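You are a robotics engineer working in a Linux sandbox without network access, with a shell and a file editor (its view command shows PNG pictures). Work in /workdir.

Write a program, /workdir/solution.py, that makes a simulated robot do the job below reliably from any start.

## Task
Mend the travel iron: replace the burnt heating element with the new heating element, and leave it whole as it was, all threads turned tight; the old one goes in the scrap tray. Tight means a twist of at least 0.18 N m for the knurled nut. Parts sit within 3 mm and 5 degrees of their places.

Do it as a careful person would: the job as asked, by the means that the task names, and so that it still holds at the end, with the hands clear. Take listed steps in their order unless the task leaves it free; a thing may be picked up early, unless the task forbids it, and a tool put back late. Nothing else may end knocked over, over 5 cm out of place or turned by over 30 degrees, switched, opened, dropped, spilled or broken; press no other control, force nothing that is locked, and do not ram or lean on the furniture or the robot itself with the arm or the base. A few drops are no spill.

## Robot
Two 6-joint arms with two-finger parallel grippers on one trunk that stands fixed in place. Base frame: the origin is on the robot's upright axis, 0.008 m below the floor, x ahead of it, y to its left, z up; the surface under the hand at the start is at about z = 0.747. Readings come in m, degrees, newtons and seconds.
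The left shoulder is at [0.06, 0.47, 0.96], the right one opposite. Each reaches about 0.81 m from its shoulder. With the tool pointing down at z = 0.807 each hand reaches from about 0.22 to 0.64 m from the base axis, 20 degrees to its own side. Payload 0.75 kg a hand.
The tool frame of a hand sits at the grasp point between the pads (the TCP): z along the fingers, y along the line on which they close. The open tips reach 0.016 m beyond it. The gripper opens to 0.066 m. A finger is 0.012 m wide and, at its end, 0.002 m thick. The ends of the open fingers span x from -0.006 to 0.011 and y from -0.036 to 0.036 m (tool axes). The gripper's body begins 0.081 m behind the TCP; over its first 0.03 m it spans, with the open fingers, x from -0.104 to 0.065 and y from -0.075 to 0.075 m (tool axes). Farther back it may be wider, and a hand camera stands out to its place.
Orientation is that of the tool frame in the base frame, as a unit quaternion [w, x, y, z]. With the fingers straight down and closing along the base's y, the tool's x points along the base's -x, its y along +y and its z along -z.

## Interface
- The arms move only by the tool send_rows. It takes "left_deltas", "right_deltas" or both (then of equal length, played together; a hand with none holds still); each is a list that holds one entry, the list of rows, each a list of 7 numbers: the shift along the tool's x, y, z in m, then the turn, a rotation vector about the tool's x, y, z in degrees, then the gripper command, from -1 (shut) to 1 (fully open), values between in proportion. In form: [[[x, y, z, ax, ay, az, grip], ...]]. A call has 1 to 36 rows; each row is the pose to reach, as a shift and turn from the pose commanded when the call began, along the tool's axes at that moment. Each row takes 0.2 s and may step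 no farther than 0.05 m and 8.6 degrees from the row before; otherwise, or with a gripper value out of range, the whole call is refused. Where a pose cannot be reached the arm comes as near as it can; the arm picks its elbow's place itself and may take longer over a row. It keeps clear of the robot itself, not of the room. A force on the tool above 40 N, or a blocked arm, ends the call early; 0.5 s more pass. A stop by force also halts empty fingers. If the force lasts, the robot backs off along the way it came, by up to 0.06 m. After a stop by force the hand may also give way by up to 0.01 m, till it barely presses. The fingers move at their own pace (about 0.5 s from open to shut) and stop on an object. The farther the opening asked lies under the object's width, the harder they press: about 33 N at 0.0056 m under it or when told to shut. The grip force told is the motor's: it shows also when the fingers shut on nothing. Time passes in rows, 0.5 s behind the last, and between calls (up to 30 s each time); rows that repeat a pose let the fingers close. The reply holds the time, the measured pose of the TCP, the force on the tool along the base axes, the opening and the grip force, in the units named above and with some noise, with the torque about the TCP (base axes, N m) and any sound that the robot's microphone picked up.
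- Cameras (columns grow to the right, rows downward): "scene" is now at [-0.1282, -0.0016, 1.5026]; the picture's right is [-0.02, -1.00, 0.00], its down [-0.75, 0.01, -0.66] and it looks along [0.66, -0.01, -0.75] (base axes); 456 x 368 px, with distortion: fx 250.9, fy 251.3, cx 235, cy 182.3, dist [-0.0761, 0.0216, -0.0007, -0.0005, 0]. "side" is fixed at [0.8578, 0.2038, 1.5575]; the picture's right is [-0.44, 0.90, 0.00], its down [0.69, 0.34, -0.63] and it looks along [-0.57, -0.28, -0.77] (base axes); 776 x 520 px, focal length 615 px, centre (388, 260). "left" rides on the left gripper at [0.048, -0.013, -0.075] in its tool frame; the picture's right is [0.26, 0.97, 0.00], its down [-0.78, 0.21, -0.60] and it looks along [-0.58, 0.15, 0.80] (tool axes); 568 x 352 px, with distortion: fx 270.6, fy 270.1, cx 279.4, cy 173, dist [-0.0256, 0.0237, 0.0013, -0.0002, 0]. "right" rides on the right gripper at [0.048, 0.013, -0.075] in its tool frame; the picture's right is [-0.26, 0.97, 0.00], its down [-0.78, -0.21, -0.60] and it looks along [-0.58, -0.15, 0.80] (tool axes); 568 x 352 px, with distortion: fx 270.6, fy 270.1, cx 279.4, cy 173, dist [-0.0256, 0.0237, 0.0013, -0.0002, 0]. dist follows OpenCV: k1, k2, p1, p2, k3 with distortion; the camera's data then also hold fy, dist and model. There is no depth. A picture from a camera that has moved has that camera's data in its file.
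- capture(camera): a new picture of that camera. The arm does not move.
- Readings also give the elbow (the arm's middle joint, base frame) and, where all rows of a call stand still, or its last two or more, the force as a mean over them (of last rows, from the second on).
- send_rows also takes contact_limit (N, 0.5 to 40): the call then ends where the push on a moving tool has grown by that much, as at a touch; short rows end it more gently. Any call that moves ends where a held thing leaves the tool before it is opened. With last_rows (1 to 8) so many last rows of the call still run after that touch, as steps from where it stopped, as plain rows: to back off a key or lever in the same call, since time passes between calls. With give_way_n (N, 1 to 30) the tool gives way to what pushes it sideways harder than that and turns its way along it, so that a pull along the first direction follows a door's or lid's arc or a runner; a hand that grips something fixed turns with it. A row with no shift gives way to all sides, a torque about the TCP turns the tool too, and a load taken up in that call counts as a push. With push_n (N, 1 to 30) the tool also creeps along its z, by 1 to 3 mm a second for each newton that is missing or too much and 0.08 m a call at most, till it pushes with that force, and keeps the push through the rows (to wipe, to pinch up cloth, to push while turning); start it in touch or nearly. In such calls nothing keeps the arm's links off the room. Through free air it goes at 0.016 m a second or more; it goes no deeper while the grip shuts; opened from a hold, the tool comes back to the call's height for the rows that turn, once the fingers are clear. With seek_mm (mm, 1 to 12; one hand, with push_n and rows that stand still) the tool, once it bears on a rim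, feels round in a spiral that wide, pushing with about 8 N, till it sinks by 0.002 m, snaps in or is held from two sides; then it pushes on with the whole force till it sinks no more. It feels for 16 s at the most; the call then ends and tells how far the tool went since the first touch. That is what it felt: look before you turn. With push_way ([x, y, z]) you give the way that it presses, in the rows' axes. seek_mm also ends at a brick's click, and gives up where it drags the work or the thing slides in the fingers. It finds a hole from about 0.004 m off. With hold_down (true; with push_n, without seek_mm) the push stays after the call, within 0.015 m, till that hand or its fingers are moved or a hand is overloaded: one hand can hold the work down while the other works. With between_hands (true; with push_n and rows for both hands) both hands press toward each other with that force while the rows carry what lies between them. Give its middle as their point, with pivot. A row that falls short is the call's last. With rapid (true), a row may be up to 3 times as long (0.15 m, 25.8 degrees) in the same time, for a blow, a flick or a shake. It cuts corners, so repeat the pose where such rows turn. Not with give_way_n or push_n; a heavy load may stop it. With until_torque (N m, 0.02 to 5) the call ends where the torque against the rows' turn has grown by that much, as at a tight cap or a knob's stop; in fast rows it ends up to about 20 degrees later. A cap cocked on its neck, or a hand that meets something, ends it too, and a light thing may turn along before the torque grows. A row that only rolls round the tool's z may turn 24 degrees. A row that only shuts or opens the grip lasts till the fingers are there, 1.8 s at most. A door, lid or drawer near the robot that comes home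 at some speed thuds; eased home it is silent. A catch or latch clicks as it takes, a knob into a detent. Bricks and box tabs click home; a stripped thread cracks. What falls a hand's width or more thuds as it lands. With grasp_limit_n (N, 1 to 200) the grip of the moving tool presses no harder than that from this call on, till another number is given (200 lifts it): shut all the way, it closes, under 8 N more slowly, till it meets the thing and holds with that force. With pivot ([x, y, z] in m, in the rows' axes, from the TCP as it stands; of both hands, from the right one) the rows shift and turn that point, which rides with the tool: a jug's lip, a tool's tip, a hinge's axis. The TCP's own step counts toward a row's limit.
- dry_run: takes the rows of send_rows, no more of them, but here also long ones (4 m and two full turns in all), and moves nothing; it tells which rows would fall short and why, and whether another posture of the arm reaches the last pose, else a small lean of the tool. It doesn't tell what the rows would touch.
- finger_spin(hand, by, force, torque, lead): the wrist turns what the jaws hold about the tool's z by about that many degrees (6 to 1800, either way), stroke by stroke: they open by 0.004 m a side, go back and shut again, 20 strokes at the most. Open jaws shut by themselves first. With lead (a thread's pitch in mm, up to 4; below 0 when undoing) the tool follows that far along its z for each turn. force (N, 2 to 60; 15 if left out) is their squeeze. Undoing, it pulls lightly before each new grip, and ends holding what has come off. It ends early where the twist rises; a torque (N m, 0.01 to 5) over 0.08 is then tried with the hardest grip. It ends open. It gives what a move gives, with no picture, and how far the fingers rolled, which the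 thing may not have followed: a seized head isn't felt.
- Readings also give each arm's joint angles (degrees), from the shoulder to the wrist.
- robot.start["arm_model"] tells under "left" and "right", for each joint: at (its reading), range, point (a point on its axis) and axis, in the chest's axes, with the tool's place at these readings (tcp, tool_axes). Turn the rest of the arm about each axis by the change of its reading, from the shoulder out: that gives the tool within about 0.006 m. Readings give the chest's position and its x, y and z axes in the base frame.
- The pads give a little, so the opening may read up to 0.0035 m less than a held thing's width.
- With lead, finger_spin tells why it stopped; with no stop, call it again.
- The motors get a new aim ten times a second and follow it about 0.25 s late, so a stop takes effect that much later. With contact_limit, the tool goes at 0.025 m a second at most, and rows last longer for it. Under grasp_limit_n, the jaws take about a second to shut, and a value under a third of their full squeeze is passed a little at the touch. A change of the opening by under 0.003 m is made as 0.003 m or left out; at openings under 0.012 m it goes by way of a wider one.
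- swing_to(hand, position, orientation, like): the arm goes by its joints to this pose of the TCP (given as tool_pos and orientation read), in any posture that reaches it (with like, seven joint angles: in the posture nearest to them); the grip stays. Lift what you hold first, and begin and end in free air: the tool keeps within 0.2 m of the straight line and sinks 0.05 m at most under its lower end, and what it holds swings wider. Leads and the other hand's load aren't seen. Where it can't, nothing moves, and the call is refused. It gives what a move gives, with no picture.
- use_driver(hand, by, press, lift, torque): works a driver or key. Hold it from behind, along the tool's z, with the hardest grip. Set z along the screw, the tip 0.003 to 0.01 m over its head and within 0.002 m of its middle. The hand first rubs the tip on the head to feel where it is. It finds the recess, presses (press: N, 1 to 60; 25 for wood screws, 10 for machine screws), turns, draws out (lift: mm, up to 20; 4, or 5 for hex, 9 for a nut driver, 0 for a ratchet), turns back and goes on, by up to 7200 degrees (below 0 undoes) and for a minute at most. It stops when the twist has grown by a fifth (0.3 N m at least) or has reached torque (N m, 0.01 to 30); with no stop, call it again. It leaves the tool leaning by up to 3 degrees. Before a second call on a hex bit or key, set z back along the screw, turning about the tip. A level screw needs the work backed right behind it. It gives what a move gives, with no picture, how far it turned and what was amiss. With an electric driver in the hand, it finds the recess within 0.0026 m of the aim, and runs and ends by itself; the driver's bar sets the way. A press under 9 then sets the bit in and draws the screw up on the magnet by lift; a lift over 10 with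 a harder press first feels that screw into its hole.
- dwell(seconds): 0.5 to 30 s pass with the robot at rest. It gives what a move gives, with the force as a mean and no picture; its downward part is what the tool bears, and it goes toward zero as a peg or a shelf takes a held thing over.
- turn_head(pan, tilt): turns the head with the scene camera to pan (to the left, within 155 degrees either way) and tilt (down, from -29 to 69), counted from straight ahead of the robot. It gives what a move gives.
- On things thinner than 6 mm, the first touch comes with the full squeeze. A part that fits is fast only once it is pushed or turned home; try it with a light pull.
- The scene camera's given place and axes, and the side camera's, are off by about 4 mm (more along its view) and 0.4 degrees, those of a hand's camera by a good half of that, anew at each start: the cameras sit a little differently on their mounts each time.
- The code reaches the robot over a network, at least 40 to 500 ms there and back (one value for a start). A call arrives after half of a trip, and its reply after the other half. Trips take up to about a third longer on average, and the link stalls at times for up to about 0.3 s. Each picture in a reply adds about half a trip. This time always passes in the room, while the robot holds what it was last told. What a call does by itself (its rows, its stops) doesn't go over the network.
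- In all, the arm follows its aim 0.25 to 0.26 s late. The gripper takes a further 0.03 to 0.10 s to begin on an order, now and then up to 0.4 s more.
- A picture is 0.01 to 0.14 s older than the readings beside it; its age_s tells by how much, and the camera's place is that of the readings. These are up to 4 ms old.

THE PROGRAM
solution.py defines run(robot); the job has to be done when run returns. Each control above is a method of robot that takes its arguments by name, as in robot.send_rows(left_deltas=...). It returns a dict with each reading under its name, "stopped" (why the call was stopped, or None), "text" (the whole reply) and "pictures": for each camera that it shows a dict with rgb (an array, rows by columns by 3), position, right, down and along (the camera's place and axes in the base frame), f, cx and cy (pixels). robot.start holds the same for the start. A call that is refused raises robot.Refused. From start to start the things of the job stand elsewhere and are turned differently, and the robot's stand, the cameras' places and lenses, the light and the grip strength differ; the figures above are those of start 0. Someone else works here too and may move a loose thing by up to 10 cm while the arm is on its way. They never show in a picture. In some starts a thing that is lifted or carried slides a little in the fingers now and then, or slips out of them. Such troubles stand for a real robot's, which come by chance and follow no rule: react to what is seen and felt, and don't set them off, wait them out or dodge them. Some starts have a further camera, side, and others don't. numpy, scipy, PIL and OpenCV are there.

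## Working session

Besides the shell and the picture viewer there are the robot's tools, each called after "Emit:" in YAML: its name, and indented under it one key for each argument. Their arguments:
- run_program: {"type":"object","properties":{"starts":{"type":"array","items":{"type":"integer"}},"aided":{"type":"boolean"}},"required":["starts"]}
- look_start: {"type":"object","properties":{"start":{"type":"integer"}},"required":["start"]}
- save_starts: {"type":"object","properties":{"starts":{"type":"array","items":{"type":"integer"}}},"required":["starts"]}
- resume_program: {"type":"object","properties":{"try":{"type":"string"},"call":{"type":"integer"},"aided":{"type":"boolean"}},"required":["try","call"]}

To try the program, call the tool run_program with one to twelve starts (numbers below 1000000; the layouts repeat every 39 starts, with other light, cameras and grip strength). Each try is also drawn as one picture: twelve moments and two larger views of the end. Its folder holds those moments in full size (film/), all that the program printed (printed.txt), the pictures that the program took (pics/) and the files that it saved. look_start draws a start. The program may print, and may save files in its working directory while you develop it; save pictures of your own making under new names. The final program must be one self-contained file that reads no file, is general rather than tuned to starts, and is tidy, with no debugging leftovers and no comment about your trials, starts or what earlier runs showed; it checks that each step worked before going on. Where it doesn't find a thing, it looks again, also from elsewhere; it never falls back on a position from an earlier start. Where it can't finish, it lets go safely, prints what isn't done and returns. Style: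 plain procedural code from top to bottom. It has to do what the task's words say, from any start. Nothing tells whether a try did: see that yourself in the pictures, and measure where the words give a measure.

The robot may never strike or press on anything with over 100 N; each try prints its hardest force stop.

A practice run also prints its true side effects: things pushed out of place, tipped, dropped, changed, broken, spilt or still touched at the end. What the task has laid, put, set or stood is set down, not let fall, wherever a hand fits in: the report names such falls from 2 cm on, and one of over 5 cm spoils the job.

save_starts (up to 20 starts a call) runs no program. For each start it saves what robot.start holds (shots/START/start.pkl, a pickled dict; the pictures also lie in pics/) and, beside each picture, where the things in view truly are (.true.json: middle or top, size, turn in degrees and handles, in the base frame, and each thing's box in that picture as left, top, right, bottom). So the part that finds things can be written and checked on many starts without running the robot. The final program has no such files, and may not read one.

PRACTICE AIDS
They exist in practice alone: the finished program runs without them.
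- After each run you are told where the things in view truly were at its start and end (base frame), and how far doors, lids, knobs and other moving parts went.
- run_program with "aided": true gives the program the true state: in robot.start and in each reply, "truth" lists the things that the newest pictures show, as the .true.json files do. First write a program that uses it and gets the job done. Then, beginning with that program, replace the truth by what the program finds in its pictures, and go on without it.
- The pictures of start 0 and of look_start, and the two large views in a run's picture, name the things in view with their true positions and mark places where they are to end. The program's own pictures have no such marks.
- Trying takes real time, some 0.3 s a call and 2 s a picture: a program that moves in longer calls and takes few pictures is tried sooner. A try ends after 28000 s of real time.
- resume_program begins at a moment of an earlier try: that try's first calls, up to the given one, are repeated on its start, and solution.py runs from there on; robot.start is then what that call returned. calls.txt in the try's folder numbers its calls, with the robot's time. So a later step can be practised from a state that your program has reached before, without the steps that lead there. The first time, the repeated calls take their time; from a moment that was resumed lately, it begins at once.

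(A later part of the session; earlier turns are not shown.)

```bash
cd /workdir && cat src/d_vision.py src/e_arms.py src/f_seeing.py
```

```text
# ---------------------------------------------------------------- pictures

def make_view(picture):
    """A picture with its camera's pose (as read) and lens."""
    pose = shift(*picture["position"])
    axes = np.array([picture["right"], picture["down"], picture["along"]], float).T
    pose[:3, :3] = Rotation.from_matrix(axes).as_matrix()
    rgb = np.asarray(picture["rgb"], np.float32)
    lens = np.array([[picture["f"], 0, picture["cx"]], [0, picture.get("fy", picture["f"]), picture["cy"]], [0, 0, 1]])
    return Record(pose=pose, rgb=cv2.GaussianBlur(rgb, (0, 0), 0.6), lens=lens,
                  dist=np.array(picture.get("dist", np.zeros(5)), float))


def to_pixels(view, points):
    """Project points that are given in the camera's frame."""
    x, y = (points[..., i] / np.maximum(points[..., 2], 0.005) for i in (0, 1))
    k1, k2, p1, p2, k3 = view.dist
    rr = np.minimum(x * x + y * y, 3)
    gain = 1 + rr * (k1 + rr * (k2 + rr * k3))
    bent = np.stack([x * gain + 2 * p1 * x * y + p2 * (rr + 2 * x * x),
                     y * gain + p1 * (rr + 2 * y * y) + 2 * p2 * x * y], -1)
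    return bent * view.lens.diagonal()[:2] + view.lens[:2, 2] - 0.5


def on_level(view, pixels, height):
    """Where the rays through these pixels meet a level plane."""
    flat = cv2.undistortPoints(np.array(pixels, float).reshape(-1, 1, 2) + 0.5, view.lens, view.dist)[:, 0]
    rays = np.c_[flat, np.ones(len(flat))] @ view.pose[:3, :3].T
    return view.pose[:3, 3] + rays * ((height - view.pose[2, 3]) / np.minimum(rays[:, 2:], -1e-3))


def in_picture(view, pixels, margin=3):
    return ((pixels > margin) & (pixels < np.array(view.rgb.shape[1::-1]) - 1 - margin)).all(-1)


def tint(rgb):
    """Log brightness, redness and blueness: their differences don't depend on the light's colour."""
    r, g, b = np.moveaxis(np.log(rgb + 8), -1, 0)
    return np.stack([(r + g + b) / 3, r - g, b - g], -1)


def cast_rays(rays, bodies):
    """Depth and material along each ray (x/z, y/z). Bodies are (model, pose in the camera's frame)."""
    corners = np.vstack([apply(pose, model.points)[model.faces] for model, pose in bodies])
    stuff = np.concatenate([model.stuff for model, _ in bodies])
    flat = corners[..., :2] / np.maximum(corners[..., 2:], 0.003)
    a, b = flat[:, 1] - flat[:, 0], flat[:, 2] - flat[:, 0]
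    area = a[:, 0] * b[:, 1] - a[:, 1] * b[:, 0]
    front = np.flatnonzero((area < -1e-12) & (corners[..., 2] > 0.003).all(1))
    low, high = flat[front].min(1).astype(np.float32).T, flat[front].max(1).astype(np.float32).T
    x, y = rays.astype(np.float32).T[..., None]
    ray, face = np.nonzero((x >= low[0]) & (x <= high[0]) & (y >= low[1]) & (y <= high[1]))
    face = front[face]
    d = rays[ray] - flat[face, 0]
    u = (d[:, 0] * b[face, 1] - d[:, 1] * b[face, 0]) / area[face]
    v = (a[face, 0] * d[:, 1] - a[face, 1] * d[:, 0]) / area[face]
    shares = np.c_[1 - u - v, u, v]
    nearness = (shares / corners[face, :, 2]).sum(1)
    order = np.argsort(nearness)
    order = order[shares[order].min(1) >= 0]
    depth, seen = np.full(len(rays), 9.0), np.zeros(len(rays), int)
    depth[ray[order]], seen[ray[order]] = 1 / nearness[order], stuff[face[order]]
    return depth, seen


def contours(view, bodies):
    """Sample the visible contours of the bodies."""
    clouds = [apply(pose, model.points) for model, pose in bodies]
    starts = np.cumsum([0] + [len(c) for c in clouds])
    points, ends = np.vstack(clouds), []
    for (model, pose), start in zip(bodies, starts):
        sight = inverse(pose)[:3, 3] - model.points[model.edges].mean(1)
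        facing = np.einsum("esk,ek->es", model.sides, sight) > 0
        ends.append(model.edges[(facing.sum(1) == 1) | (model.creased & facing.any(1))] + start)
    ends = np.vstack(ends)
    ends = ends[(points[ends, 2] > 0.01).all(1)]
    span = length(np.diff(to_pixels(view, points[ends]), axis=1)[:, 0]).clip(1e-6, 600) / 5
    counts = np.ceil(span).astype(int)
    edge = np.repeat(np.arange(len(ends)), counts)
    share = ((np.arange(len(edge)) - (np.cumsum(counts) - counts)[edge] + 0.5) / counts[edge])[:, None]
    a, b = points[ends[edge, 0]], points[ends[edge, 1]]
    spot = a + share * (b - a)
    keep = np.flatnonzero(in_picture(view, to_pixels(view, spot)) & (span[edge] > 0.05))
    spot, onward = spot[keep], (spot + 0.01 * (b - a))[keep]
    pixel = to_pixels(view, spot)
    normal = (to_pixels(view, onward) - pixel)[:, ::-1] * [1, -1]
    normal /= length(normal)[:, None] + 1e-12
    rays = spot[:, :2] / spot[:, 2:]
    depth, seen = cast_rays(np.vstack([rays - 0.001 * normal, rays + 0.001 * normal]), bodies)
    shown = depth.reshape(2, -1).max(0) > spot[:, 2] - 0.0006
    keep = keep[shown]
    return Record(ends=ends[edge[keep]], share=share[keep], weight=(span / counts)[edge[keep]], pixel=pixel[shown],
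                  normal=normal[shown], stuff=seen.reshape(2, -1).T[shown],
                  body=np.searchsorted(starts, ends[edge[keep], 0], "right") - 1)


def find_edges(view, samples, reach):
    """Offsets of the picture's edges across each sample, and how well each fits the two materials."""
    steps = np.arange(-reach - 3, reach + 4)
    tangent = samples.normal[:, ::-1] * [1, -1]
    line = samples.pixel[:, None] + steps[:, None] * samples.normal[:, None]
    profile = np.mean([cv2.remap(view.rgb, (line + side * tangent[:, None]).astype(np.float32), None,
                                 cv2.INTER_LINEAR, borderMode=cv2.BORDER_REPLICATE) for side in (-1.2, 0, 1.2)], 0)
    change = profile[:, 2:] - profile[:, :-2]
    slope = length(change - 0.6 * change.mean(-1, keepdims=True))
    before, here, after = slope[:, 1:-3], slope[:, 2:-2], slope[:, 3:-1]
    peak = (here > before) & (here >= after)
    offset = steps[3:-3] + np.where(peak, 0.5 * (before - after) / np.minimum(before - 2 * here + after, -1e-6), 0)
    tints = tint(profile)
    ground = length((tints[:, :, None] - TABLE_TINT - TINTS[:3])[..., 1:]).argmin(-1)
    near = np.where(samples.stuff[:, :1], samples.stuff[:, :1], ground[:, 1:-5])
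    far = np.where(samples.stuff[:, 1:], samples.stuff[:, 1:], ground[:, 5:-1])
    expected, variance = TINTS[far] - TINTS[near], TINT_SPREADS[far] ** 2 + TINT_SPREADS[near] ** 2
    distinct = np.sqrt((expected ** 2 / variance).sum(-1))
    agreement = ((tints[:, 5:-1] - tints[:, 1:-5]) * expected / variance).sum(-1) / (distinct + 1e-6)
    likeness = 1 / (1 + np.exp(np.clip(-4 * np.minimum(distinct, 1.5) * (agreement - 0.15 * distinct), -30, 30)))
    contrast = here / (0.035 * profile[:, 3:-3].mean(-1) + 2.5)
    return offset, peak * likeness * contrast ** 2 / (1 + contrast ** 2)


def sample_pixels(view, bodies, samples):
    points = np.vstack([apply(pose, model.points) for model, pose in bodies])
    a, b = points[samples.ends[:, 0]], points[samples.ends[:, 1]]
    return to_pixels(view, a + samples.share * (b - a))


def align(views, arrange):
    """Fit six unknowns, counted in their own standard deviations, to the edges in the views.

    arrange gives the bodies for any values of them. Gives the values and, for
    each view, the contour samples with how well each one lies on an edge.
    """
    x = np.zeros(6)
    for blur in (10, 6, 4, 2, 1.5, 1):
        bodies, varied = arrange(x), [arrange(x + nudge) for nudge in 0.01 * np.eye(6)]
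        found = [contours(view, bodies) for view in views]
        for view, s in zip(views, found):
            s.offset, s.fit = find_edges(view, s, int(3 * blur + 2)) if len(s.pixel) else np.zeros((2, 0, 1))
            s.slope = np.stack([((sample_pixels(view, v, s) - s.pixel) * s.normal).sum(1) * 100 for v in varied], 1)
        step = np.zeros(6)
        for width in np.linspace(blur, 0.7 * blur, 6):
            information, pull = np.eye(6), -x
            for s in found:
                near = s.fit * np.exp(-0.5 * ((s.offset - (s.slope @ step)[:, None]) / width) ** 2)
                s.support = near.sum(1) / (near.sum(1) + 0.15)
                trust = s.weight * s.support / (1 + width ** 2)
                information += s.slope.T @ (s.slope * trust[:, None])
                pull = pull + s.slope.T @ (trust * (near * s.offset).sum(1) / (near.sum(1) + 1e-9))
            step = np.linalg.solve(information, pull)
        x = x + step
    return x, found


# ---------------------------------------------------------------- arms

SHOULDER = np.array([0.06, -0.47, 0.96])
UPPER_ARM, ELBOW_SET, FOREARM, WRIST = 0.30585, 11.227, 0.3, 0.1997
MIRROR = {"left": np.diag([1.0, -1, 1, 1]), "right": np.eye(4)}
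STIFFNESS = np.array([0.75, 4.6, 4.0, 1.3, 2.5, 0.18])  # N m per degree
WIDEST = 0.066


def tool_at(hand, joints):
    """Forward kinematics."""
    pose = (shift(*SHOULDER) @ turn("z", joints[0]) @ turn("y", joints[1] + ELBOW_SET) @ shift(0, 0, UPPER_ARM)
            @ turn("y", joints[2] - ELBOW_SET) @ shift(0, 0, FOREARM)
            @ turn("z", joints[3]) @ turn("y", joints[4]) @ turn("z", joints[5]) @ shift(0, 0, WRIST))
    return MIRROR[hand] @ pose @ MIRROR[hand]


def joints_for(hand, pose):
    """Inverse kinematics, elbow up. Out of reach, the arm is stretched."""
    pose = MIRROR[hand] @ pose @ MIRROR[hand]
    wrist = pose[:3, 3] - WRIST * pose[:3, 2] - SHOULDER
    span = min(length(wrist), 0.6005)
    slope = bearing([wrist[2], length(wrist[:2])])
    upper, fore = (np.degrees(np.arccos(np.clip((a * a + span * span - b * b) / (2 * a * span), -1, 1)))
                   for a, b in ((UPPER_ARM, FOREARM), (FOREARM, UPPER_ARM)))
    rest = turn("y", -slope - fore) @ turn("z", -bearing(wrist)) @ pose
    return np.array([bearing(wrist), slope - upper - ELBOW_SET, upper + fore + ELBOW_SET,
                     bearing(rest[:2, 2]), tilt_of(rest), bearing(rest[2, :2] * [-1, 1])])


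def note(arm, reply):
    """Keep the arm's readings from a reply."""
    pose = shift(*reply[arm.hand + "_tool_pos"])
    pose[:3, :3] = Rotation.from_quat(np.roll(reply[arm.hand + "_orientation"], -1)).as_matrix()
    arm.joints = joints_for(arm.hand, pose)
    arm.opening = reply[arm.hand + "_opening"]
    arm.force, arm.moment = np.array(reply[arm.hand + "_force"]), np.array(reply[arm.hand + "_moment"])
    arm.heard = reply.get("heard") or ""


def where(arm):
    return tool_at(arm.hand, arm.joints + arm.offsets)


def droop(joints):
    """How far each joint sags under its aim, and how far friction makes it trail."""
    reach = np.sin(np.radians([joints[1] + ELBOW_SET, joints[1] + joints[2]])) @ [UPPER_ARM, FOREARM]
    return np.array([0, 2.3 * reach, 0.45, 0, 0, 0]), np.array([0.08, 1.6 * reach, 0.3, 0.2, 0.2, 0.2])


def rest_here(arm):
    """In free air, aim the arm at where it stands, so that its aim is known exactly."""
    arm.goal, arm.slack, arm.push, arm.jolted = arm.joints, np.zeros(6), 0, False
    arm.aim = arm.goal - droop(arm.goal)[0]
    pose = tool_at(arm.hand, arm.aim)
    note(arm, arm.robot.swing_to(hand=arm.hand, position=pose[:3, 3].tolist(), like=np.insert(arm.aim, 2, 0).tolist(),
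                                 orientation=np.roll(Rotation.from_matrix(pose[:3, :3]).as_quat(), 1).tolist()))


def send(arm, steps, **options):
    """Send rows with the present grip. Tells why the call was stopped, if it was."""
    rows = [[*map(float, step), float(np.clip(2 * arm.grip / WIDEST - 1, -1, 1))] for step in steps]
    reply = arm.robot.send_rows(**{arm.hand + "_deltas": [rows]}, **options)
    note(arm, reply)
    if reply["stopped"]:
        arm.aim, arm.goal, arm.push, arm.jolted = arm.joints, arm.joints, 0, True
    return reply["stopped"]


def play(arm, aims):
    for first in range(0, len(aims), 28):
        origin, batch = inverse(tool_at(arm.hand, arm.aim)), aims[first:first + 28]
        arm.aim = batch[-1]
        stopped = send(arm, [to_step(origin @ tool_at(arm.hand, aim)) for aim in batch])
        if stopped:
            raise Trouble(stopped)


def between(hand, start, end, shares):
    """Poses on a straight line, along which the wrist turns as its joints allow."""
    a, b = joints_for(hand, start), joints_for(hand, end)
    poses = [tool_at(hand, a + share * (b - a)) for share in shares]
    for pose, share in zip(poses, shares):
        pose[:3, 3] = start[:3, 3] + share * (end[:3, 3] - start[:3, 3])
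    return poses


def glide(arm, *poses, pace=0.025, push=0):
    """Move straight through the poses, leading the joints by their sag and friction.

    The last pose is leant on with push newtons, downward.
    """
    path, start = [], tool_at(arm.hand, arm.goal + arm.offsets)
    for end in poses:
        change = joints_for(arm.hand, end) - joints_for(arm.hand, start)
        turning = np.abs(change[[0, 3, 5]]).sum() + abs(change[[1, 2, 4]].sum())
        count = int(max(length(gap(start, end)[:3]) / pace, turning / 4.5, abs(push - arm.push) / 4)) + 1
        even = np.arange(1, count + 1) / count
        path += between(arm.hand, start, end, even * even * (3 - 2 * even))
        start = end
    aims = []
    for pose, force in zip(path, np.linspace(arm.push, push, len(path) + 1)[1:]):
        joints = joints_for(arm.hand, pose) - arm.offsets
        sag, trail = droop(joints)
        arm.goal, arm.slack = joints, np.clip(arm.slack + 6 * (joints - arm.goal), -trail, trail)
        heights = np.array([tool_at(arm.hand, joints + nudge)[2, 3] for nudge in np.eye(7, 6)])
        aims.append(joints - sag + arm.slack - force * np.degrees(heights[:6] - heights[6]) / STIFFNESS)
    arm.push = push
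    play(arm, aims + aims[-1:])


def home_in(arm, pose, within):
    """Come down to the pose again and again till the readings agree. Gives the trim that this took."""
    trim = np.zeros(6)
    for attempt in range(8):
        glide(arm, raised(nudged(pose, trim), 0.012), nudged(pose, trim), pace=0.008)
        miss = gap(where(arm), pose)
        if length(miss[:2]) < within and abs(miss[2]) < 0.002:
            break
        trim += miss / (1.2 + 0.4 * attempt)
    return trim


def roll(arm, angle, pace=23, **options):
    """Turn the last joint alone, clockwise as seen along the tool. Tells whether that was stopped."""
    count = int(abs(angle) / pace) + 1
    change = np.eye(6)[5] * angle * MIRROR[arm.hand][1, 1]
    arm.aim, arm.goal = arm.aim + change, arm.goal + change
    return send(arm, [[0, 0, 0, 0, 0, angle * (i + 1) / count] for i in range(count)], **options)


def set_grip(arm, opening, **options):
    arm.grip = opening
    send(arm, np.zeros((2, 6)), **options)


# ---------------------------------------------------------------- seeing

# How far off a guess may be: shift and turn along the base axes or, in the hand, the tool's.
LEVEL = np.array([0.008, 0.008, 0.0002, 0.05, 0.05, 6])
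LOOSE = np.array([0.008, 0.008, 0.008, 6, 6, 6])
IN_HAND = np.array([0.001, 0.0005, 0.0001, 0.05, 0.2, 1])
SLIDING = np.array([0.005, 0.0005, 0.004, 0.5, 10, 2])
CONVINCING = 0.45


def middle_of(cell, name, pose=None):
    return apply(cell.poses[name] if pose is None else pose, MIDDLES[name] * cell.size)


def fingers_seen(mount, opening):
    return [(FINGERS[side], inverse(mount) @ shift(0, side * opening / 2, 0)) for side in (1, -1)]


def parts_seen(cell, camera, poses):
    return [(MODELS[name], inverse(camera) @ pose @ scaled(cell.size)) for name, pose in poses.items()]


def hand_view(arm):
    """A new picture from the hand, with the camera's pose corrected."""
    view = make_view(arm.robot.capture(camera=arm.hand)["pictures"][arm.hand])
    arm.joints = joints_for(arm.hand, view.pose @ inverse(arm.stated_mount))
    view.pose, view.blinds = where(arm) @ arm.mount, fingers_seen(arm.mount, arm.opening)
    return view


def fit(cell, view, poses, spread, pivot=None):
    """Fit parts, by name and guessed pose, as one body. Gives their poses and the share of contour found."""
    if pivot is None:
        pivot = shift(*np.mean([middle_of(cell, *part) for part in poses.items()], 0))
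    others = view.blinds + parts_seen(cell, view.pose, {name: cell.poses[name] for name in cell.stack if name not in poses})

    def placed(x):
        change = pivot @ to_pose(x * spread) @ inverse(pivot)
        return {name: change @ pose for name, pose in poses.items()}

    x, (samples,) = align([view], lambda x: parts_seen(cell, view.pose, placed(x)) + others)
    weight = samples.weight * (samples.body < len(poses))
    return placed(x), weight @ samples.support / (weight.sum() + 3)


def lying(cell, name, spot, attitude):
    """The part's pose on the table, turned so, with its middle over the spot."""
    sized = attitude @ scaled(cell.size)
    lowest = apply(sized, MODELS[name].points)[:, 2].min()
    return shift(*(spot[:2] - apply(sized, MIDDLES[name])[:2]), cell.table - lowest) @ attitude


def settled(cell, name, pose):
    """The pose flat on the table that this one comes close to, or None."""
    for face in FACES[name]:
        rest = lying(cell, name, middle_of(cell, name, pose), turn("z", yaw_of(pose @ inverse(face))) @ face)
        if length(apply(rest - pose, MODELS[name].points)).max() < 0.005:
            return rest


def see_load(cell, arm):
    """Take a picture and find how the held part sits in the fingers. Gives the view."""
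    view, name = hand_view(arm), arm.held
    fits = [fit(cell, view, {name: where(arm) @ arm.hold}, spread, where(arm) @ shift(0, 0, 0.008))
            for spread in (IN_HAND, SLIDING)]
    poses, share = fits[int(fits[1][1] > fits[0][1] + 0.08)]
    if share < CONVINCING:
        raise Trouble(f"the {name} has slid in the fingers")
    arm.hold = inverse(where(arm)) @ poses[name]
    view.blinds += parts_seen(cell, view.pose, poses)
    return view


def locate(cell, arm, name, spread=LEVEL):
    """Find a part with the hand's camera, from where the hand is. The iron is found as a whole."""
    view = see_load(cell, arm) if arm.held else hand_view(arm)
    if name in cell.stack:
        poses, share = fit(cell, view, {part: cell.poses[part] for part in cell.stack}, spread)
    else:
        poses, share = fit(cell, view, {name: cell.poses[name]}, LOOSE)
        for guess in (cell.poses[name], poses[name]):
            rest = settled(cell, name, guess)
            if rest is not None:
                level, level_share = fit(cell, view, {name: rest}, LEVEL)
                if level_share > share - 0.04:
                    poses, share = level, level_share
                    break
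    if share < CONVINCING:
        cell.lost.add("sole" if name in cell.stack else name)
        raise Trouble(f"the {name} is not where it was")
    cell.poses.update(poses)
    return view


def fit_mount(arm, views):
    """Find how the camera truly sits on the hand, from the outlines of the open fingers."""
    def mount(x):
        return arm.stated_mount @ to_pose(x * [0.002, 0.002, 0.003, 0.25, 0.25, 0.25])

    x, _ = align(views, lambda x: fingers_seen(mount(x), WIDEST))
    arm.mount = mount(x)


def fit_offsets(cell, sightings):
    """Find the joints' offsets and the iron's size and place from sightings: (arm, joints, pose in the camera)."""
    middle, guess = shift(0, 0, 0.04), cell.poses["sole"]
    guess = shift(*guess[:2, 3], cell.table) @ turn("z", yaw_of(guess))

    def unpack(x):
        offsets = dict(zip(HANDS, x[:12].reshape(2, 6) * [1, 0.5, 0.7, 2, 2, 2.5]))
        return offsets, 1 + 0.06 * x[12], nudged(guess, [*x[13:16] * 0.015, 0, 0, x[16] * 10])

    def misses(x):
        offsets, growth, iron = unpack(x)
        return np.array([gap(iron @ middle, tool_at(arm.hand, joints + offsets[arm.hand]) @ arm.mount
                             @ scaled(growth) @ seen @ scaled(1 / growth) @ middle)
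                         for arm, joints, seen in sightings]) / [0.0005, 0.0005, 0.0006, 0.25, 0.25, 0.25]

    x = least_squares(lambda x: np.r_[misses(x).ravel(), x], np.zeros(17), loss="soft_l1", f_scale=2).x
    if np.abs(misses(x)).max() > 10:
        raise Trouble("the views of the iron disagree")
    offsets, growth, iron = unpack(x)
    for arm in cell.arms:
        arm.offsets = offsets[arm.hand]
    cell.size, cell.table = cell.size * growth, iron[2, 3]
    cell.poses.update({name: iron for name in cell.stack})
```

```bash
cd /workdir && cat src/g_planning.py src/h_handling.py
```

```text
# ---------------------------------------------------------------- planning

DOWN = turn("y", 180)
TIPS = shift(0, 0, 0.016)
LOWEST, HIGHEST = np.array([[-60, -60, 28, -140, 14, -166], [110, 67.5, 165, 140, 120, 166]])
# Balls that cover the open hand: x, y, z and radius in the tool's frame.
HAND = np.array([(4, 35, 4, 8), (4, -35, 4, 8), (2, 42, -20, 16), (2, -42, -20, 16), (0, 50, -55, 26),
                 (0, -50, -55, 26), (48, 0, -85, 25), (0, 42, -112, 38), (0, -42, -112, 38), (-72, 0, -112, 36),
                 (0, 0, -150, 45), (0, 0, -200, 50)]) / 1000
# Where the fingertips take each part (x, z), and how wide it is there.
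GRIPS = {"handle": (0.0045, 0.081, 0.025), "nut": (0, 0.046, 0.026), "hood": (0.018, 0.0335, 0.032),
         "burnt element": (0.012, 0.0135, 0.056), "new element": (0.012, 0.0135, 0.056)}


def shoulder_of(arm):
    return apply(MIRROR[arm.hand], SHOULDER)


def nearest_arm(cell, point):
    return min(cell.arms, key=lambda arm: length(point[:2] - shoulder_of(arm)[:2]))


def other_arm(cell, arm):
    return cell.arms[arm is cell.arms[0]]


def in_reach(arm, pose):
    joints = joints_for(arm.hand, pose)
    return bool(((joints > LOWEST) & (joints < HIGHEST)).all())


def cloud(cell, name, pose):
    """Points all over a part."""
    model = MODELS[name]
    return apply(pose @ scaled(cell.size), np.vstack([model.points, model.points[model.faces].mean(1)])[::3])


def obstacles(cell, but=()):
    """What stands on the table, as points to look up."""
    carried = [arm.held for arm in cell.arms]
    return cKDTree(np.vstack([cell.clutter] + [cloud(cell, name, pose) for name, pose in cell.poses.items()
                                               if name not in but and name not in carried]))


def hand_balls(pose, opening):
    inward = np.sign(HAND[:, 1]) * (HAND[:, 2] > -0.06) * (WIDEST - opening) / 2
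    return apply(pose, HAND[:, :3] - np.outer(inward, [0, 1, 0])), HAND[:, 3]


def room_over_beam(points):
    """Distance from the beam that carries the robot's shoulders."""
    return np.maximum(points[:, 0] - 0.175, points[:, 2] - 0.835)


def room_for_hand(cell, things, pose, opening=WIDEST):
    """The hand's least distance from the things, the table and the beam."""
    balls, radius = hand_balls(pose, opening)
    table = np.where(radius > 0.02, balls[:, 2] - cell.table, 1)
    return (np.min([things.query(balls)[0], room_over_beam(balls), table], 0) - radius).min()


def travel(cell, arm, pose):
    """Go to the pose, as high over the things as the hand and its load need."""
    if arm.jolted:
        rest_here(arm)
    start, things = tool_at(arm.hand, arm.goal + arm.offsets), obstacles(cell)
    load = cloud(cell, arm.held, arm.hold)[::3] if arm.held else apply(TIPS, HAND[:2, :3])
    for level in np.arange(min(start[2, 3], pose[2, 3]), 2, 0.015):
        ends = [raised(end, max(0, level - end[2, 3])) for end in (start, pose)]
        if level > cell.table + 0.2 or all(
                min(room_for_hand(cell, things, step), things.query(apply(step, load))[0].min(),
                    apply(step, load)[:, 2].min() - cell.table) > 0.022
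                for step in between(arm.hand, *ends, np.linspace(0, 1, 25))):
            return glide(arm, *ends, pose, pace=0.02 if arm.held else 0.027)


def go_home(cell, arm):
    """Take the arm aside, out of the other's way and out of the head's view."""
    home = MIRROR[arm.hand] @ shift(0.3, -0.58, 1.03) @ turn("z", -25) @ DOWN @ MIRROR[arm.hand]
    if length(gap(where(arm), home)[:3]) > 0.03:
        travel(cell, arm, home)


def vantage(cell, arm, point, distance, roll, aside=False):
    """A pose from which the hand's camera sees the point, between the fingers or beside its load.

    The last joint is as near to roll as can be.
    """
    ray = np.array([0.62 if arm.hand == "left" else -0.62, -0.33, 1] if aside else [0, -0.1, 1])
    seen = apply(arm.mount, ray / length(ray) * distance)
    outward = turn("z", bearing(point - shoulder_of(arm)))
    things, choices = obstacles(cell), []
    for lean in range(0, 60, 10):
        for spin in range(0, 360, 15):
            pose = shift(*point) @ outward @ turn("y", -lean) @ turn("z", spin) @ DOWN @ shift(*-seen)
            if in_reach(arm, pose) and room_for_hand(cell, things, pose) > 0.022:
                hidden = room_over_beam(np.linspace((pose @ arm.mount)[:3, 3], point - [0.07, 0, 0], 30)).min() < 0
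                choices.append((abs(joints_for(arm.hand, pose)[5] - roll) + 3 * lean + 200 * hidden, pose))
    if not choices and distance < 0.45:
        return vantage(cell, arm, point, distance + 0.03, roll, aside)
    if not choices:
        raise Trouble(f"the {arm.hand} hand can't get a view of {point.round(2)}")
    return min(choices, key=lambda choice: choice[0])[1]


def opening_for(cell, name):
    return min(GRIPS[name][2] * cell.size + 0.018, WIDEST)


def grasps(cell, name):
    """Poses of the tool in the part's frame, the upright ones first."""
    x, z, _ = np.array(GRIPS[name]) * cell.size
    tips = [shift(x, 0, z + abs(lean) / 12000) @ turn("y", lean) for lean in (0, 12, -12, 24, -24, 36, -36)]
    if name == "nut":
        tips = [tips[0] @ turn("z", spin) for spin in range(0, 180, 30)]
        tips += [shift(0, 0, z + 0.005) @ turn("y", lean) @ shift(0, 0, -0.003) for lean in (45, -45)]
    if name == "handle":
        tips += [shift(x, 0, 0.094 * cell.size) @ turn("x", lean) @ shift(0, 0, -depth)
                 for lean, depth in ((18, 0.013), (-18, 0.013), (70, 0.004), (-70, 0.004))]
    return [tip @ turn("z", spin) @ DOWN @ inverse(TIPS) for tip in tips for spin in (0, 180)]


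def strain(arm, pose):
    """How awkward a pose is: leaning, near the wrist's stop or at arm's length."""
    joints = joints_for(arm.hand, pose)
    return tilt_of(pose @ DOWN) + abs(joints[5]) / 20 + max(0, 55 - joints[2])


def ways_to_grasp(cell, things, name, place, among):
    """Those (arm, grasp) pairs that work with the part at this place."""
    def works(arm, pose):
        return (tilt_of(pose @ DOWN) < 75 and in_reach(arm, pose) and in_reach(arm, raised(pose, 0.06))
                and room_for_hand(cell, things, pose, opening_for(cell, name)) > 0.004)

    return [(arm, grasp) for arm, grasp in among if works(arm, place @ grasp)]


def free_places(cell, name, near):
    """Poses in which the part would stand on bare table, clear of all else, the roomiest and nearest first."""
    own = cloud(cell, name, lying(cell, name, np.zeros(2), np.eye(4)))[::4]
    parts = cKDTree(np.vstack([cloud(cell, *part) for part in cell.poses.items() if part[0] != name])[:, :2])
    spots = cell.bare[np.argsort(length(cell.bare - near[:2]))[:900]]
    for margin in (0.055, 0.04, 0.025):
        for spot in spots[(parts.query(spots)[0] > margin) & (cell.taken.query(spots)[0] > margin / 2)]:
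            for yaw in range(0, 360, 20):
                ground = apply(turn("z", yaw), own)[:, :2] + spot
                if cell.taken.query(ground)[0].min() > margin / 2 and parts.query(ground)[0].min() > margin:
                    yield lying(cell, name, spot, turn("z", yaw))


def plan_move(cell, name, goals):
    """The arm, grasp and place for carrying the part to one of the goals, or to a stop from which that can be done."""
    start, things = cell.poses[name], obstacles(cell, but=cell.stack + [name])
    every = [(arm, grasp) for arm in cell.arms for grasp in grasps(cell, name)]
    first = ways_to_grasp(cell, things if name in cell.stack else obstacles(cell, but=[name]), name, start, every)
    last = [way for goal in goals for way in ways_to_grasp(cell, things, name, goal, every)]

    def moves(place):
        return [Record(arm=arm, grasp=grasp, place=place, strain=strain(arm, start @ grasp) + strain(arm, place @ grasp))
                for arm, grasp in ways_to_grasp(cell, things, name, place, first)]

    direct = [move for goal in goals for move in moves(goal)]
    stops = []
    if first and last and not any(strain(move.arm, move.place @ move.grasp) < 30 for move in direct):
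        for place in free_places(cell, name, np.array([0.33, 0.0])):
            onward = [strain(arm, place @ grasp) + min(strain(arm, goal @ grasp) for goal in goals)
                      for arm, grasp in ways_to_grasp(cell, things, name, place, last)]
            stops += [(move.strain + min(onward), move) for move in moves(place) if onward]
            if len(stops) > 150:
                break
    if not direct and not stops:
        raise Trouble(f"there is no way to carry the {name}")
    return min([(move.strain, move) for move in direct] + [(cost + 20, move) for cost, move in stops],
               key=lambda choice: choice[0])[1]


def way_out(arm, pose):
    """Poses by which a hand leaves the iron toward its own shoulder."""
    back = np.append((shoulder_of(arm) - pose[:3, 3])[:2], 0)
    clear = raised(pose @ shift(0, 0, -0.04), 0.012)
    return [raised(pose, 0.012), clear] + [shift(*back / length(back) * far) @ raised(clear, far / 3) for far in (0.05, 0.12)]


def plan_pull(cell):
    """The arm and grasp for the handle, and the other hand's pose for pressing on the hood, in the iron's frame."""
    iron, things, choices = cell.poses["sole"], obstacles(cell, but=cell.stack[:3]), []
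    worker = nearest_arm(cell, iron[:3, 3])
    helper = other_arm(cell, worker)
    pulls = ways_to_grasp(cell, obstacles(cell, cell.stack), "handle", iron, [(worker, g) for g in grasps(cell, "handle")])
    outward = bearing(iron[:3, 3] - shoulder_of(helper))
    for (x, y, penalty), veer, lean, spin in product(
            ((0.083, 0, 5), (0.01, 0.029, 0), (0.01, -0.029, 0), (-0.055, 0.028, 10), (-0.055, -0.028, 10)),
            (0, 20, -20, 40, -40), (25, 35, 45, 55, 62), (0, 90, 180, 270)):
        pose = (shift(*apply(iron, np.array([x, y, 0.034]) * cell.size)) @ turn("z", outward + veer)
                @ turn("y", -lean) @ turn("z", spin) @ DOWN @ inverse(TIPS))
        path = [pose] + way_out(helper, pose)
        if all(in_reach(helper, step) and room_for_hand(cell, things, step, 0.008) > 0.005 for step in path):
            balls = np.array([hand_balls(step, 0.008)[0] for step in path])
            for _, grasp in pulls:
                apart = min((length(balls[:, :, None] - hand_balls(raised(iron @ grasp, height), 0.025)[0])
                             - HAND[:, 3] - HAND[:, 3:]).min() for height in (0, 0.03))
                choices.append((penalty + abs(veer) / 4 + strain(helper, pose) / 2 + strain(worker, iron @ grasp)
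                                + 100 * length(pose[:3, 3] - shoulder_of(helper)) + 2000 * max(0, 0.025 - apart),
                                grasp, inverse(iron) @ pose))
                LOGP(choices[-1][0], x, y, veer, lean, spin, round(apart * 1e3), round(tilt_of(grasp @ DOWN)))
    if not choices:
        raise Trouble("the hands can't both reach the iron")
    return worker, *min(choices, key=lambda choice: choice[0])[1:]


# ---------------------------------------------------------------- handling

# How high over its seat a part is when it meets the pins' tips.
ENTRY = {"burnt element": 0.045, "new element": 0.045, "hood": 0.029, "nut": 0.015, "handle": 0.0135}


def look_at(cell, arm, name, distance, roll, spread=LEVEL):
    go_home(cell, other_arm(cell, arm))
    if not arm.held:
        arm.grip = WIDEST
    travel(cell, arm, vantage(cell, arm, middle_of(cell, name), distance, roll, aside=bool(arm.held)))
    return locate(cell, arm, name, spread)


def calibrate(cell, name):
    """Look at the iron from several sides with each hand, to learn the arms' errors and the iron's size."""
    sightings, worker = [], nearest_arm(cell, middle_of(cell, name))
    for arm in (other_arm(cell, worker), worker):
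        views = []
        for distance, roll in ((0.3, -40), (0.22, -130), (0.2, 0), (0.22, 130), (0.3, 50)):
            views.append(look_at(cell, arm, name, distance, roll, LOOSE))
            sightings.append((arm, arm.joints, inverse(views[-1].pose) @ cell.poses["sole"]))
        fit_mount(arm, views)
    fit_offsets(cell, sightings)


def close_on(cell, arm, name):
    set_grip(arm, 0)
    if not -0.008 < arm.opening - GRIPS[name][2] * cell.size < 0.004:
        raise Trouble(f"the fingers missed the {name}")


def take_hold(cell, arm, name, grasp):
    """Close the fingers on a part, after a last look at it."""
    def tool(height):
        return raised(cell.poses[name] @ grasp, height)

    go_home(cell, other_arm(cell, arm))
    arm.grip = WIDEST
    travel(cell, arm, tool(0.055))
    locate(cell, arm, name)
    arm.grip = opening_for(cell, name)
    glide(arm, tool(0.03), pace=0.012)
    trim = home_in(arm, tool(0.018), 0.001)
    glide(arm, nudged(tool(0), trim), pace=0.004)
    if gap(tool(0), where(arm))[2] > 0.006:
        raise Trouble(f"the fingers met something on their way to the {name}")
    close_on(cell, arm, name)
    arm.hold = inverse(where(arm)) @ cell.poses[name]


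def lift(cell, arm, name):
    """Lift the part in the fingers clear of the table or the pins."""
    height = 0.03
    if name in cell.stack:
        cell.stack.remove(name)
        height = ENTRY[name] * cell.size + 0.015 - height_over_seat(cell, arm)
    arm.held = name
    glide(arm, raised(where(arm), height), pace=0.005)
    see_load(cell, arm)


def height_over_seat(cell, arm):
    return (inverse(cell.poses["sole"]) @ where(arm) @ arm.hold)[2, 3]


def let_go(cell, arm):
    if arm.held:
        cell.poses[arm.held], arm.held = where(arm) @ arm.hold, None
    set_grip(arm, min(arm.opening + 0.02, WIDEST))
    glide(arm, raised(where(arm) @ shift(0, 0, -0.025), 0.002), raised(where(arm) @ shift(0, 0, -0.03), 0.03), pace=0.01)


def set_down(cell, arm, place):
    """Lower the held part till its place bears it, and see where it has come to lie."""
    name = arm.held
    travel(cell, arm, raised(place, 0.025) @ inverse(arm.hold))
    see_load(cell, arm)
    glide(arm, *[raised(place, height) @ inverse(arm.hold) for height in (0.015, -0.002)], pace=0.004)
    let_go(cell, arm)
    set_grip(arm, WIDEST)
    cell.poses[name] = place
    locate(cell, arm, name)


def park(cell, arm):
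    """Stand the held part on the table, on the arm's side of the iron."""
    things, iron = obstacles(cell), cell.poses["sole"][:3, 3]
    for place in free_places(cell, arm.held, iron + 0.35 * (shoulder_of(arm) - iron)):
        if (ways_to_grasp(cell, things, arm.held, place, [(arm, inverse(arm.hold))])
                and length(place[:2, 3] - shoulder_of(arm)[:2]) < 0.56):
            return set_down(cell, arm, place)
    raise Trouble(f"there is no room to put the {arm.held} down")


def fetch(cell, name, goals):
    """Pick the part up for one of the goals, changing hands on the table if need be. Gives the arm and the goal."""
    for _ in range(4):
        move = plan_move(cell, name, goals)
        take_hold(cell, move.arm, name, move.grasp)
        lift(cell, move.arm, name)
        if any(move.place is goal for goal in goals):
            return move.arm, move.place
        set_down(cell, move.arm, move.place)
    raise Trouble(f"the {name} doesn't get within reach")


def pull_handle(cell):
    """Pull the handle off its pins while the other hand holds the iron down."""
    worker, grasp, press = plan_pull(cell)
    helper = other_arm(cell, worker)
    take_hold(cell, worker, "handle", grasp)
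    spot = cell.poses["sole"] @ press
    path = way_out(helper, spot)
    helper.grip = 0.008
    travel(cell, helper, path[-1])
    glide(helper, *path[-2::-1], spot, pace=0.012)
    start = where(worker)
    for pull in range(4, 37, 4):
        glide(helper, spot, push=min(pull + 4, 24))
        glide(worker, raised(start, 0.003), push=-pull)
        if "pop" in worker.heard or gap(start, where(worker))[2] > 0.006:
            break
    glide(worker, raised(start, 0.025), pace=0.004)
    glide(helper, spot)
    glide(helper, *path, pace=0.015)
    go_home(cell, helper)
    return worker


def over_stud(cell, arm, height, spin):
    """The tool's pose for a nut that high above its seat, spin degrees clockwise from the wrist's middle."""
    pose = cell.poses["sole"] @ shift(0, 0, height) @ grasps(cell, "nut")[0]
    return pose @ turn("z", spin - joints_for(arm.hand, pose)[5] * MIRROR[arm.hand][1, 1])


def grip_nut(cell, arm, height, spin):
    """With the open fingers round or over the nut, wind the wrist back and take a new grip."""
    roll(arm, spin - (arm.goal + arm.offsets)[5] * MIRROR[arm.hand][1, 1])
    cell.poses["nut"] = raised(cell.poses["sole"], height)
    locate(cell, arm, "sole")
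    home_in(arm, over_stud(cell, arm, height, spin), 0.001)
    close_on(cell, arm, "nut")
    arm.hold = inverse(grasps(cell, "nut")[0])


def undo_nut(cell):
    """Unscrew the nut stroke by stroke, till it follows a light pull."""
    arm = nearest_arm(cell, middle_of(cell, "nut"))
    look_at(cell, arm, "nut", 0.19, 150 * MIRROR[arm.hand][1, 1])
    arm.grip = opening_for(cell, "nut")
    travel(cell, arm, over_stud(cell, arm, 0.03, 150))
    for stroke in range(14):
        grip_nut(cell, arm, min(0.001 + stroke * 0.0008, 0.008), 155)
        roll(arm, -310)
        start = where(arm)
        TRUE('nut', 'sole')
        if stroke > 3:
            glide(arm, raised(start, 0.008), pace=0.004)
            LOG('try', gap(start, where(arm)) * MM)
            if gap(start, where(arm))[2] > 0.004:
                return arm
            glide(arm, start)
        set_grip(arm, opening_for(cell, "nut"))
        glide(arm, raised(start, 0.02))
    raise Trouble("the nut doesn't come off")


def take_off(cell, name):
    if name in cell.stack and name != "hood":
        arm = pull_handle(cell) if name == "handle" else undo_nut(cell)
        lift(cell, arm, name)
    else:
        arm, _ = fetch(cell, name, [cell.poses["sole"]])
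    park(cell, arm)


def scrap(cell, name):
    find_tray(cell)
    foot = shift(-MIDDLES[name][0] * cell.size, 0, -0.012 * cell.size)
    set_down(cell, *fetch(cell, name, [cell.tray @ turn("z", spin) @ foot for spin in (0, 180)]))


def put_on(cell, name):
    arm, _ = fetch(cell, name, [cell.poses["sole"]])
    entry = ENTRY[name] * cell.size

    def tool(height):
        return cell.poses["sole"] @ shift(0, 0, height) @ inverse(arm.hold)

    def seen():
        return to_step(inverse(cell.poses["sole"]) @ where(arm) @ arm.hold) * MM

    if name == "nut":
        arm.hold = arm.hold @ turn("z", -155 - joints_for(arm.hand, tool(0))[5] * MIRROR[arm.hand][1, 1])
    look_at(cell, arm, "sole", 0.22, joints_for(arm.hand, tool(0))[5])
    travel(cell, arm, tool(entry + 0.02))
    see_load(cell, arm)
    trim = home_in(arm, tool(entry + 0.004), 0.0006)
    hand_view(arm)
    TRUE(name, 'sole')
    for height in np.arange(entry - 0.005, -0.008, -0.006):
        glide(arm, nudged(tool(height), trim), pace=0.002)
        LOG('down to', round(height * 1e3), seen())
        if seen()[2] > height * 1e3 + 8:
            break
    hand_view(arm)
    TRUE(name, 'sole')
    if name == "handle":
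        for push in range(5, 36, 5):
            glide(arm, nudged(tool(0), trim), push=push)
            LOG('push', push, seen())
        glide(arm, where(arm))
    if name == "nut":
        roll(arm, 310)
        glide(arm, where(arm))
    let_go(cell, arm)
    cell.stack.append(name)
    cell.poses[name] = cell.poses["sole"]
    hand_view(arm)
    TRUE(name, 'sole')


def tighten(cell, name):
    arm = nearest_arm(cell, middle_of(cell, "nut"))
    arm.grip = opening_for(cell, "nut")
    travel(cell, arm, over_stud(cell, arm, 0.03, 150))
    for stroke in range(12):
        grip_nut(cell, arm, max(0.0065 - stroke * 0.0008, 0), -155)
        for i in range(3):
            stopped = roll(arm, 103, 10, until_torque=0.15)
            TRUE(name, 'sole')
            if stopped:
                break
        start = where(arm)
        set_grip(arm, opening_for(cell, "nut"))
        glide(arm, raised(start, 0.02))
        if stopped:
            return
```

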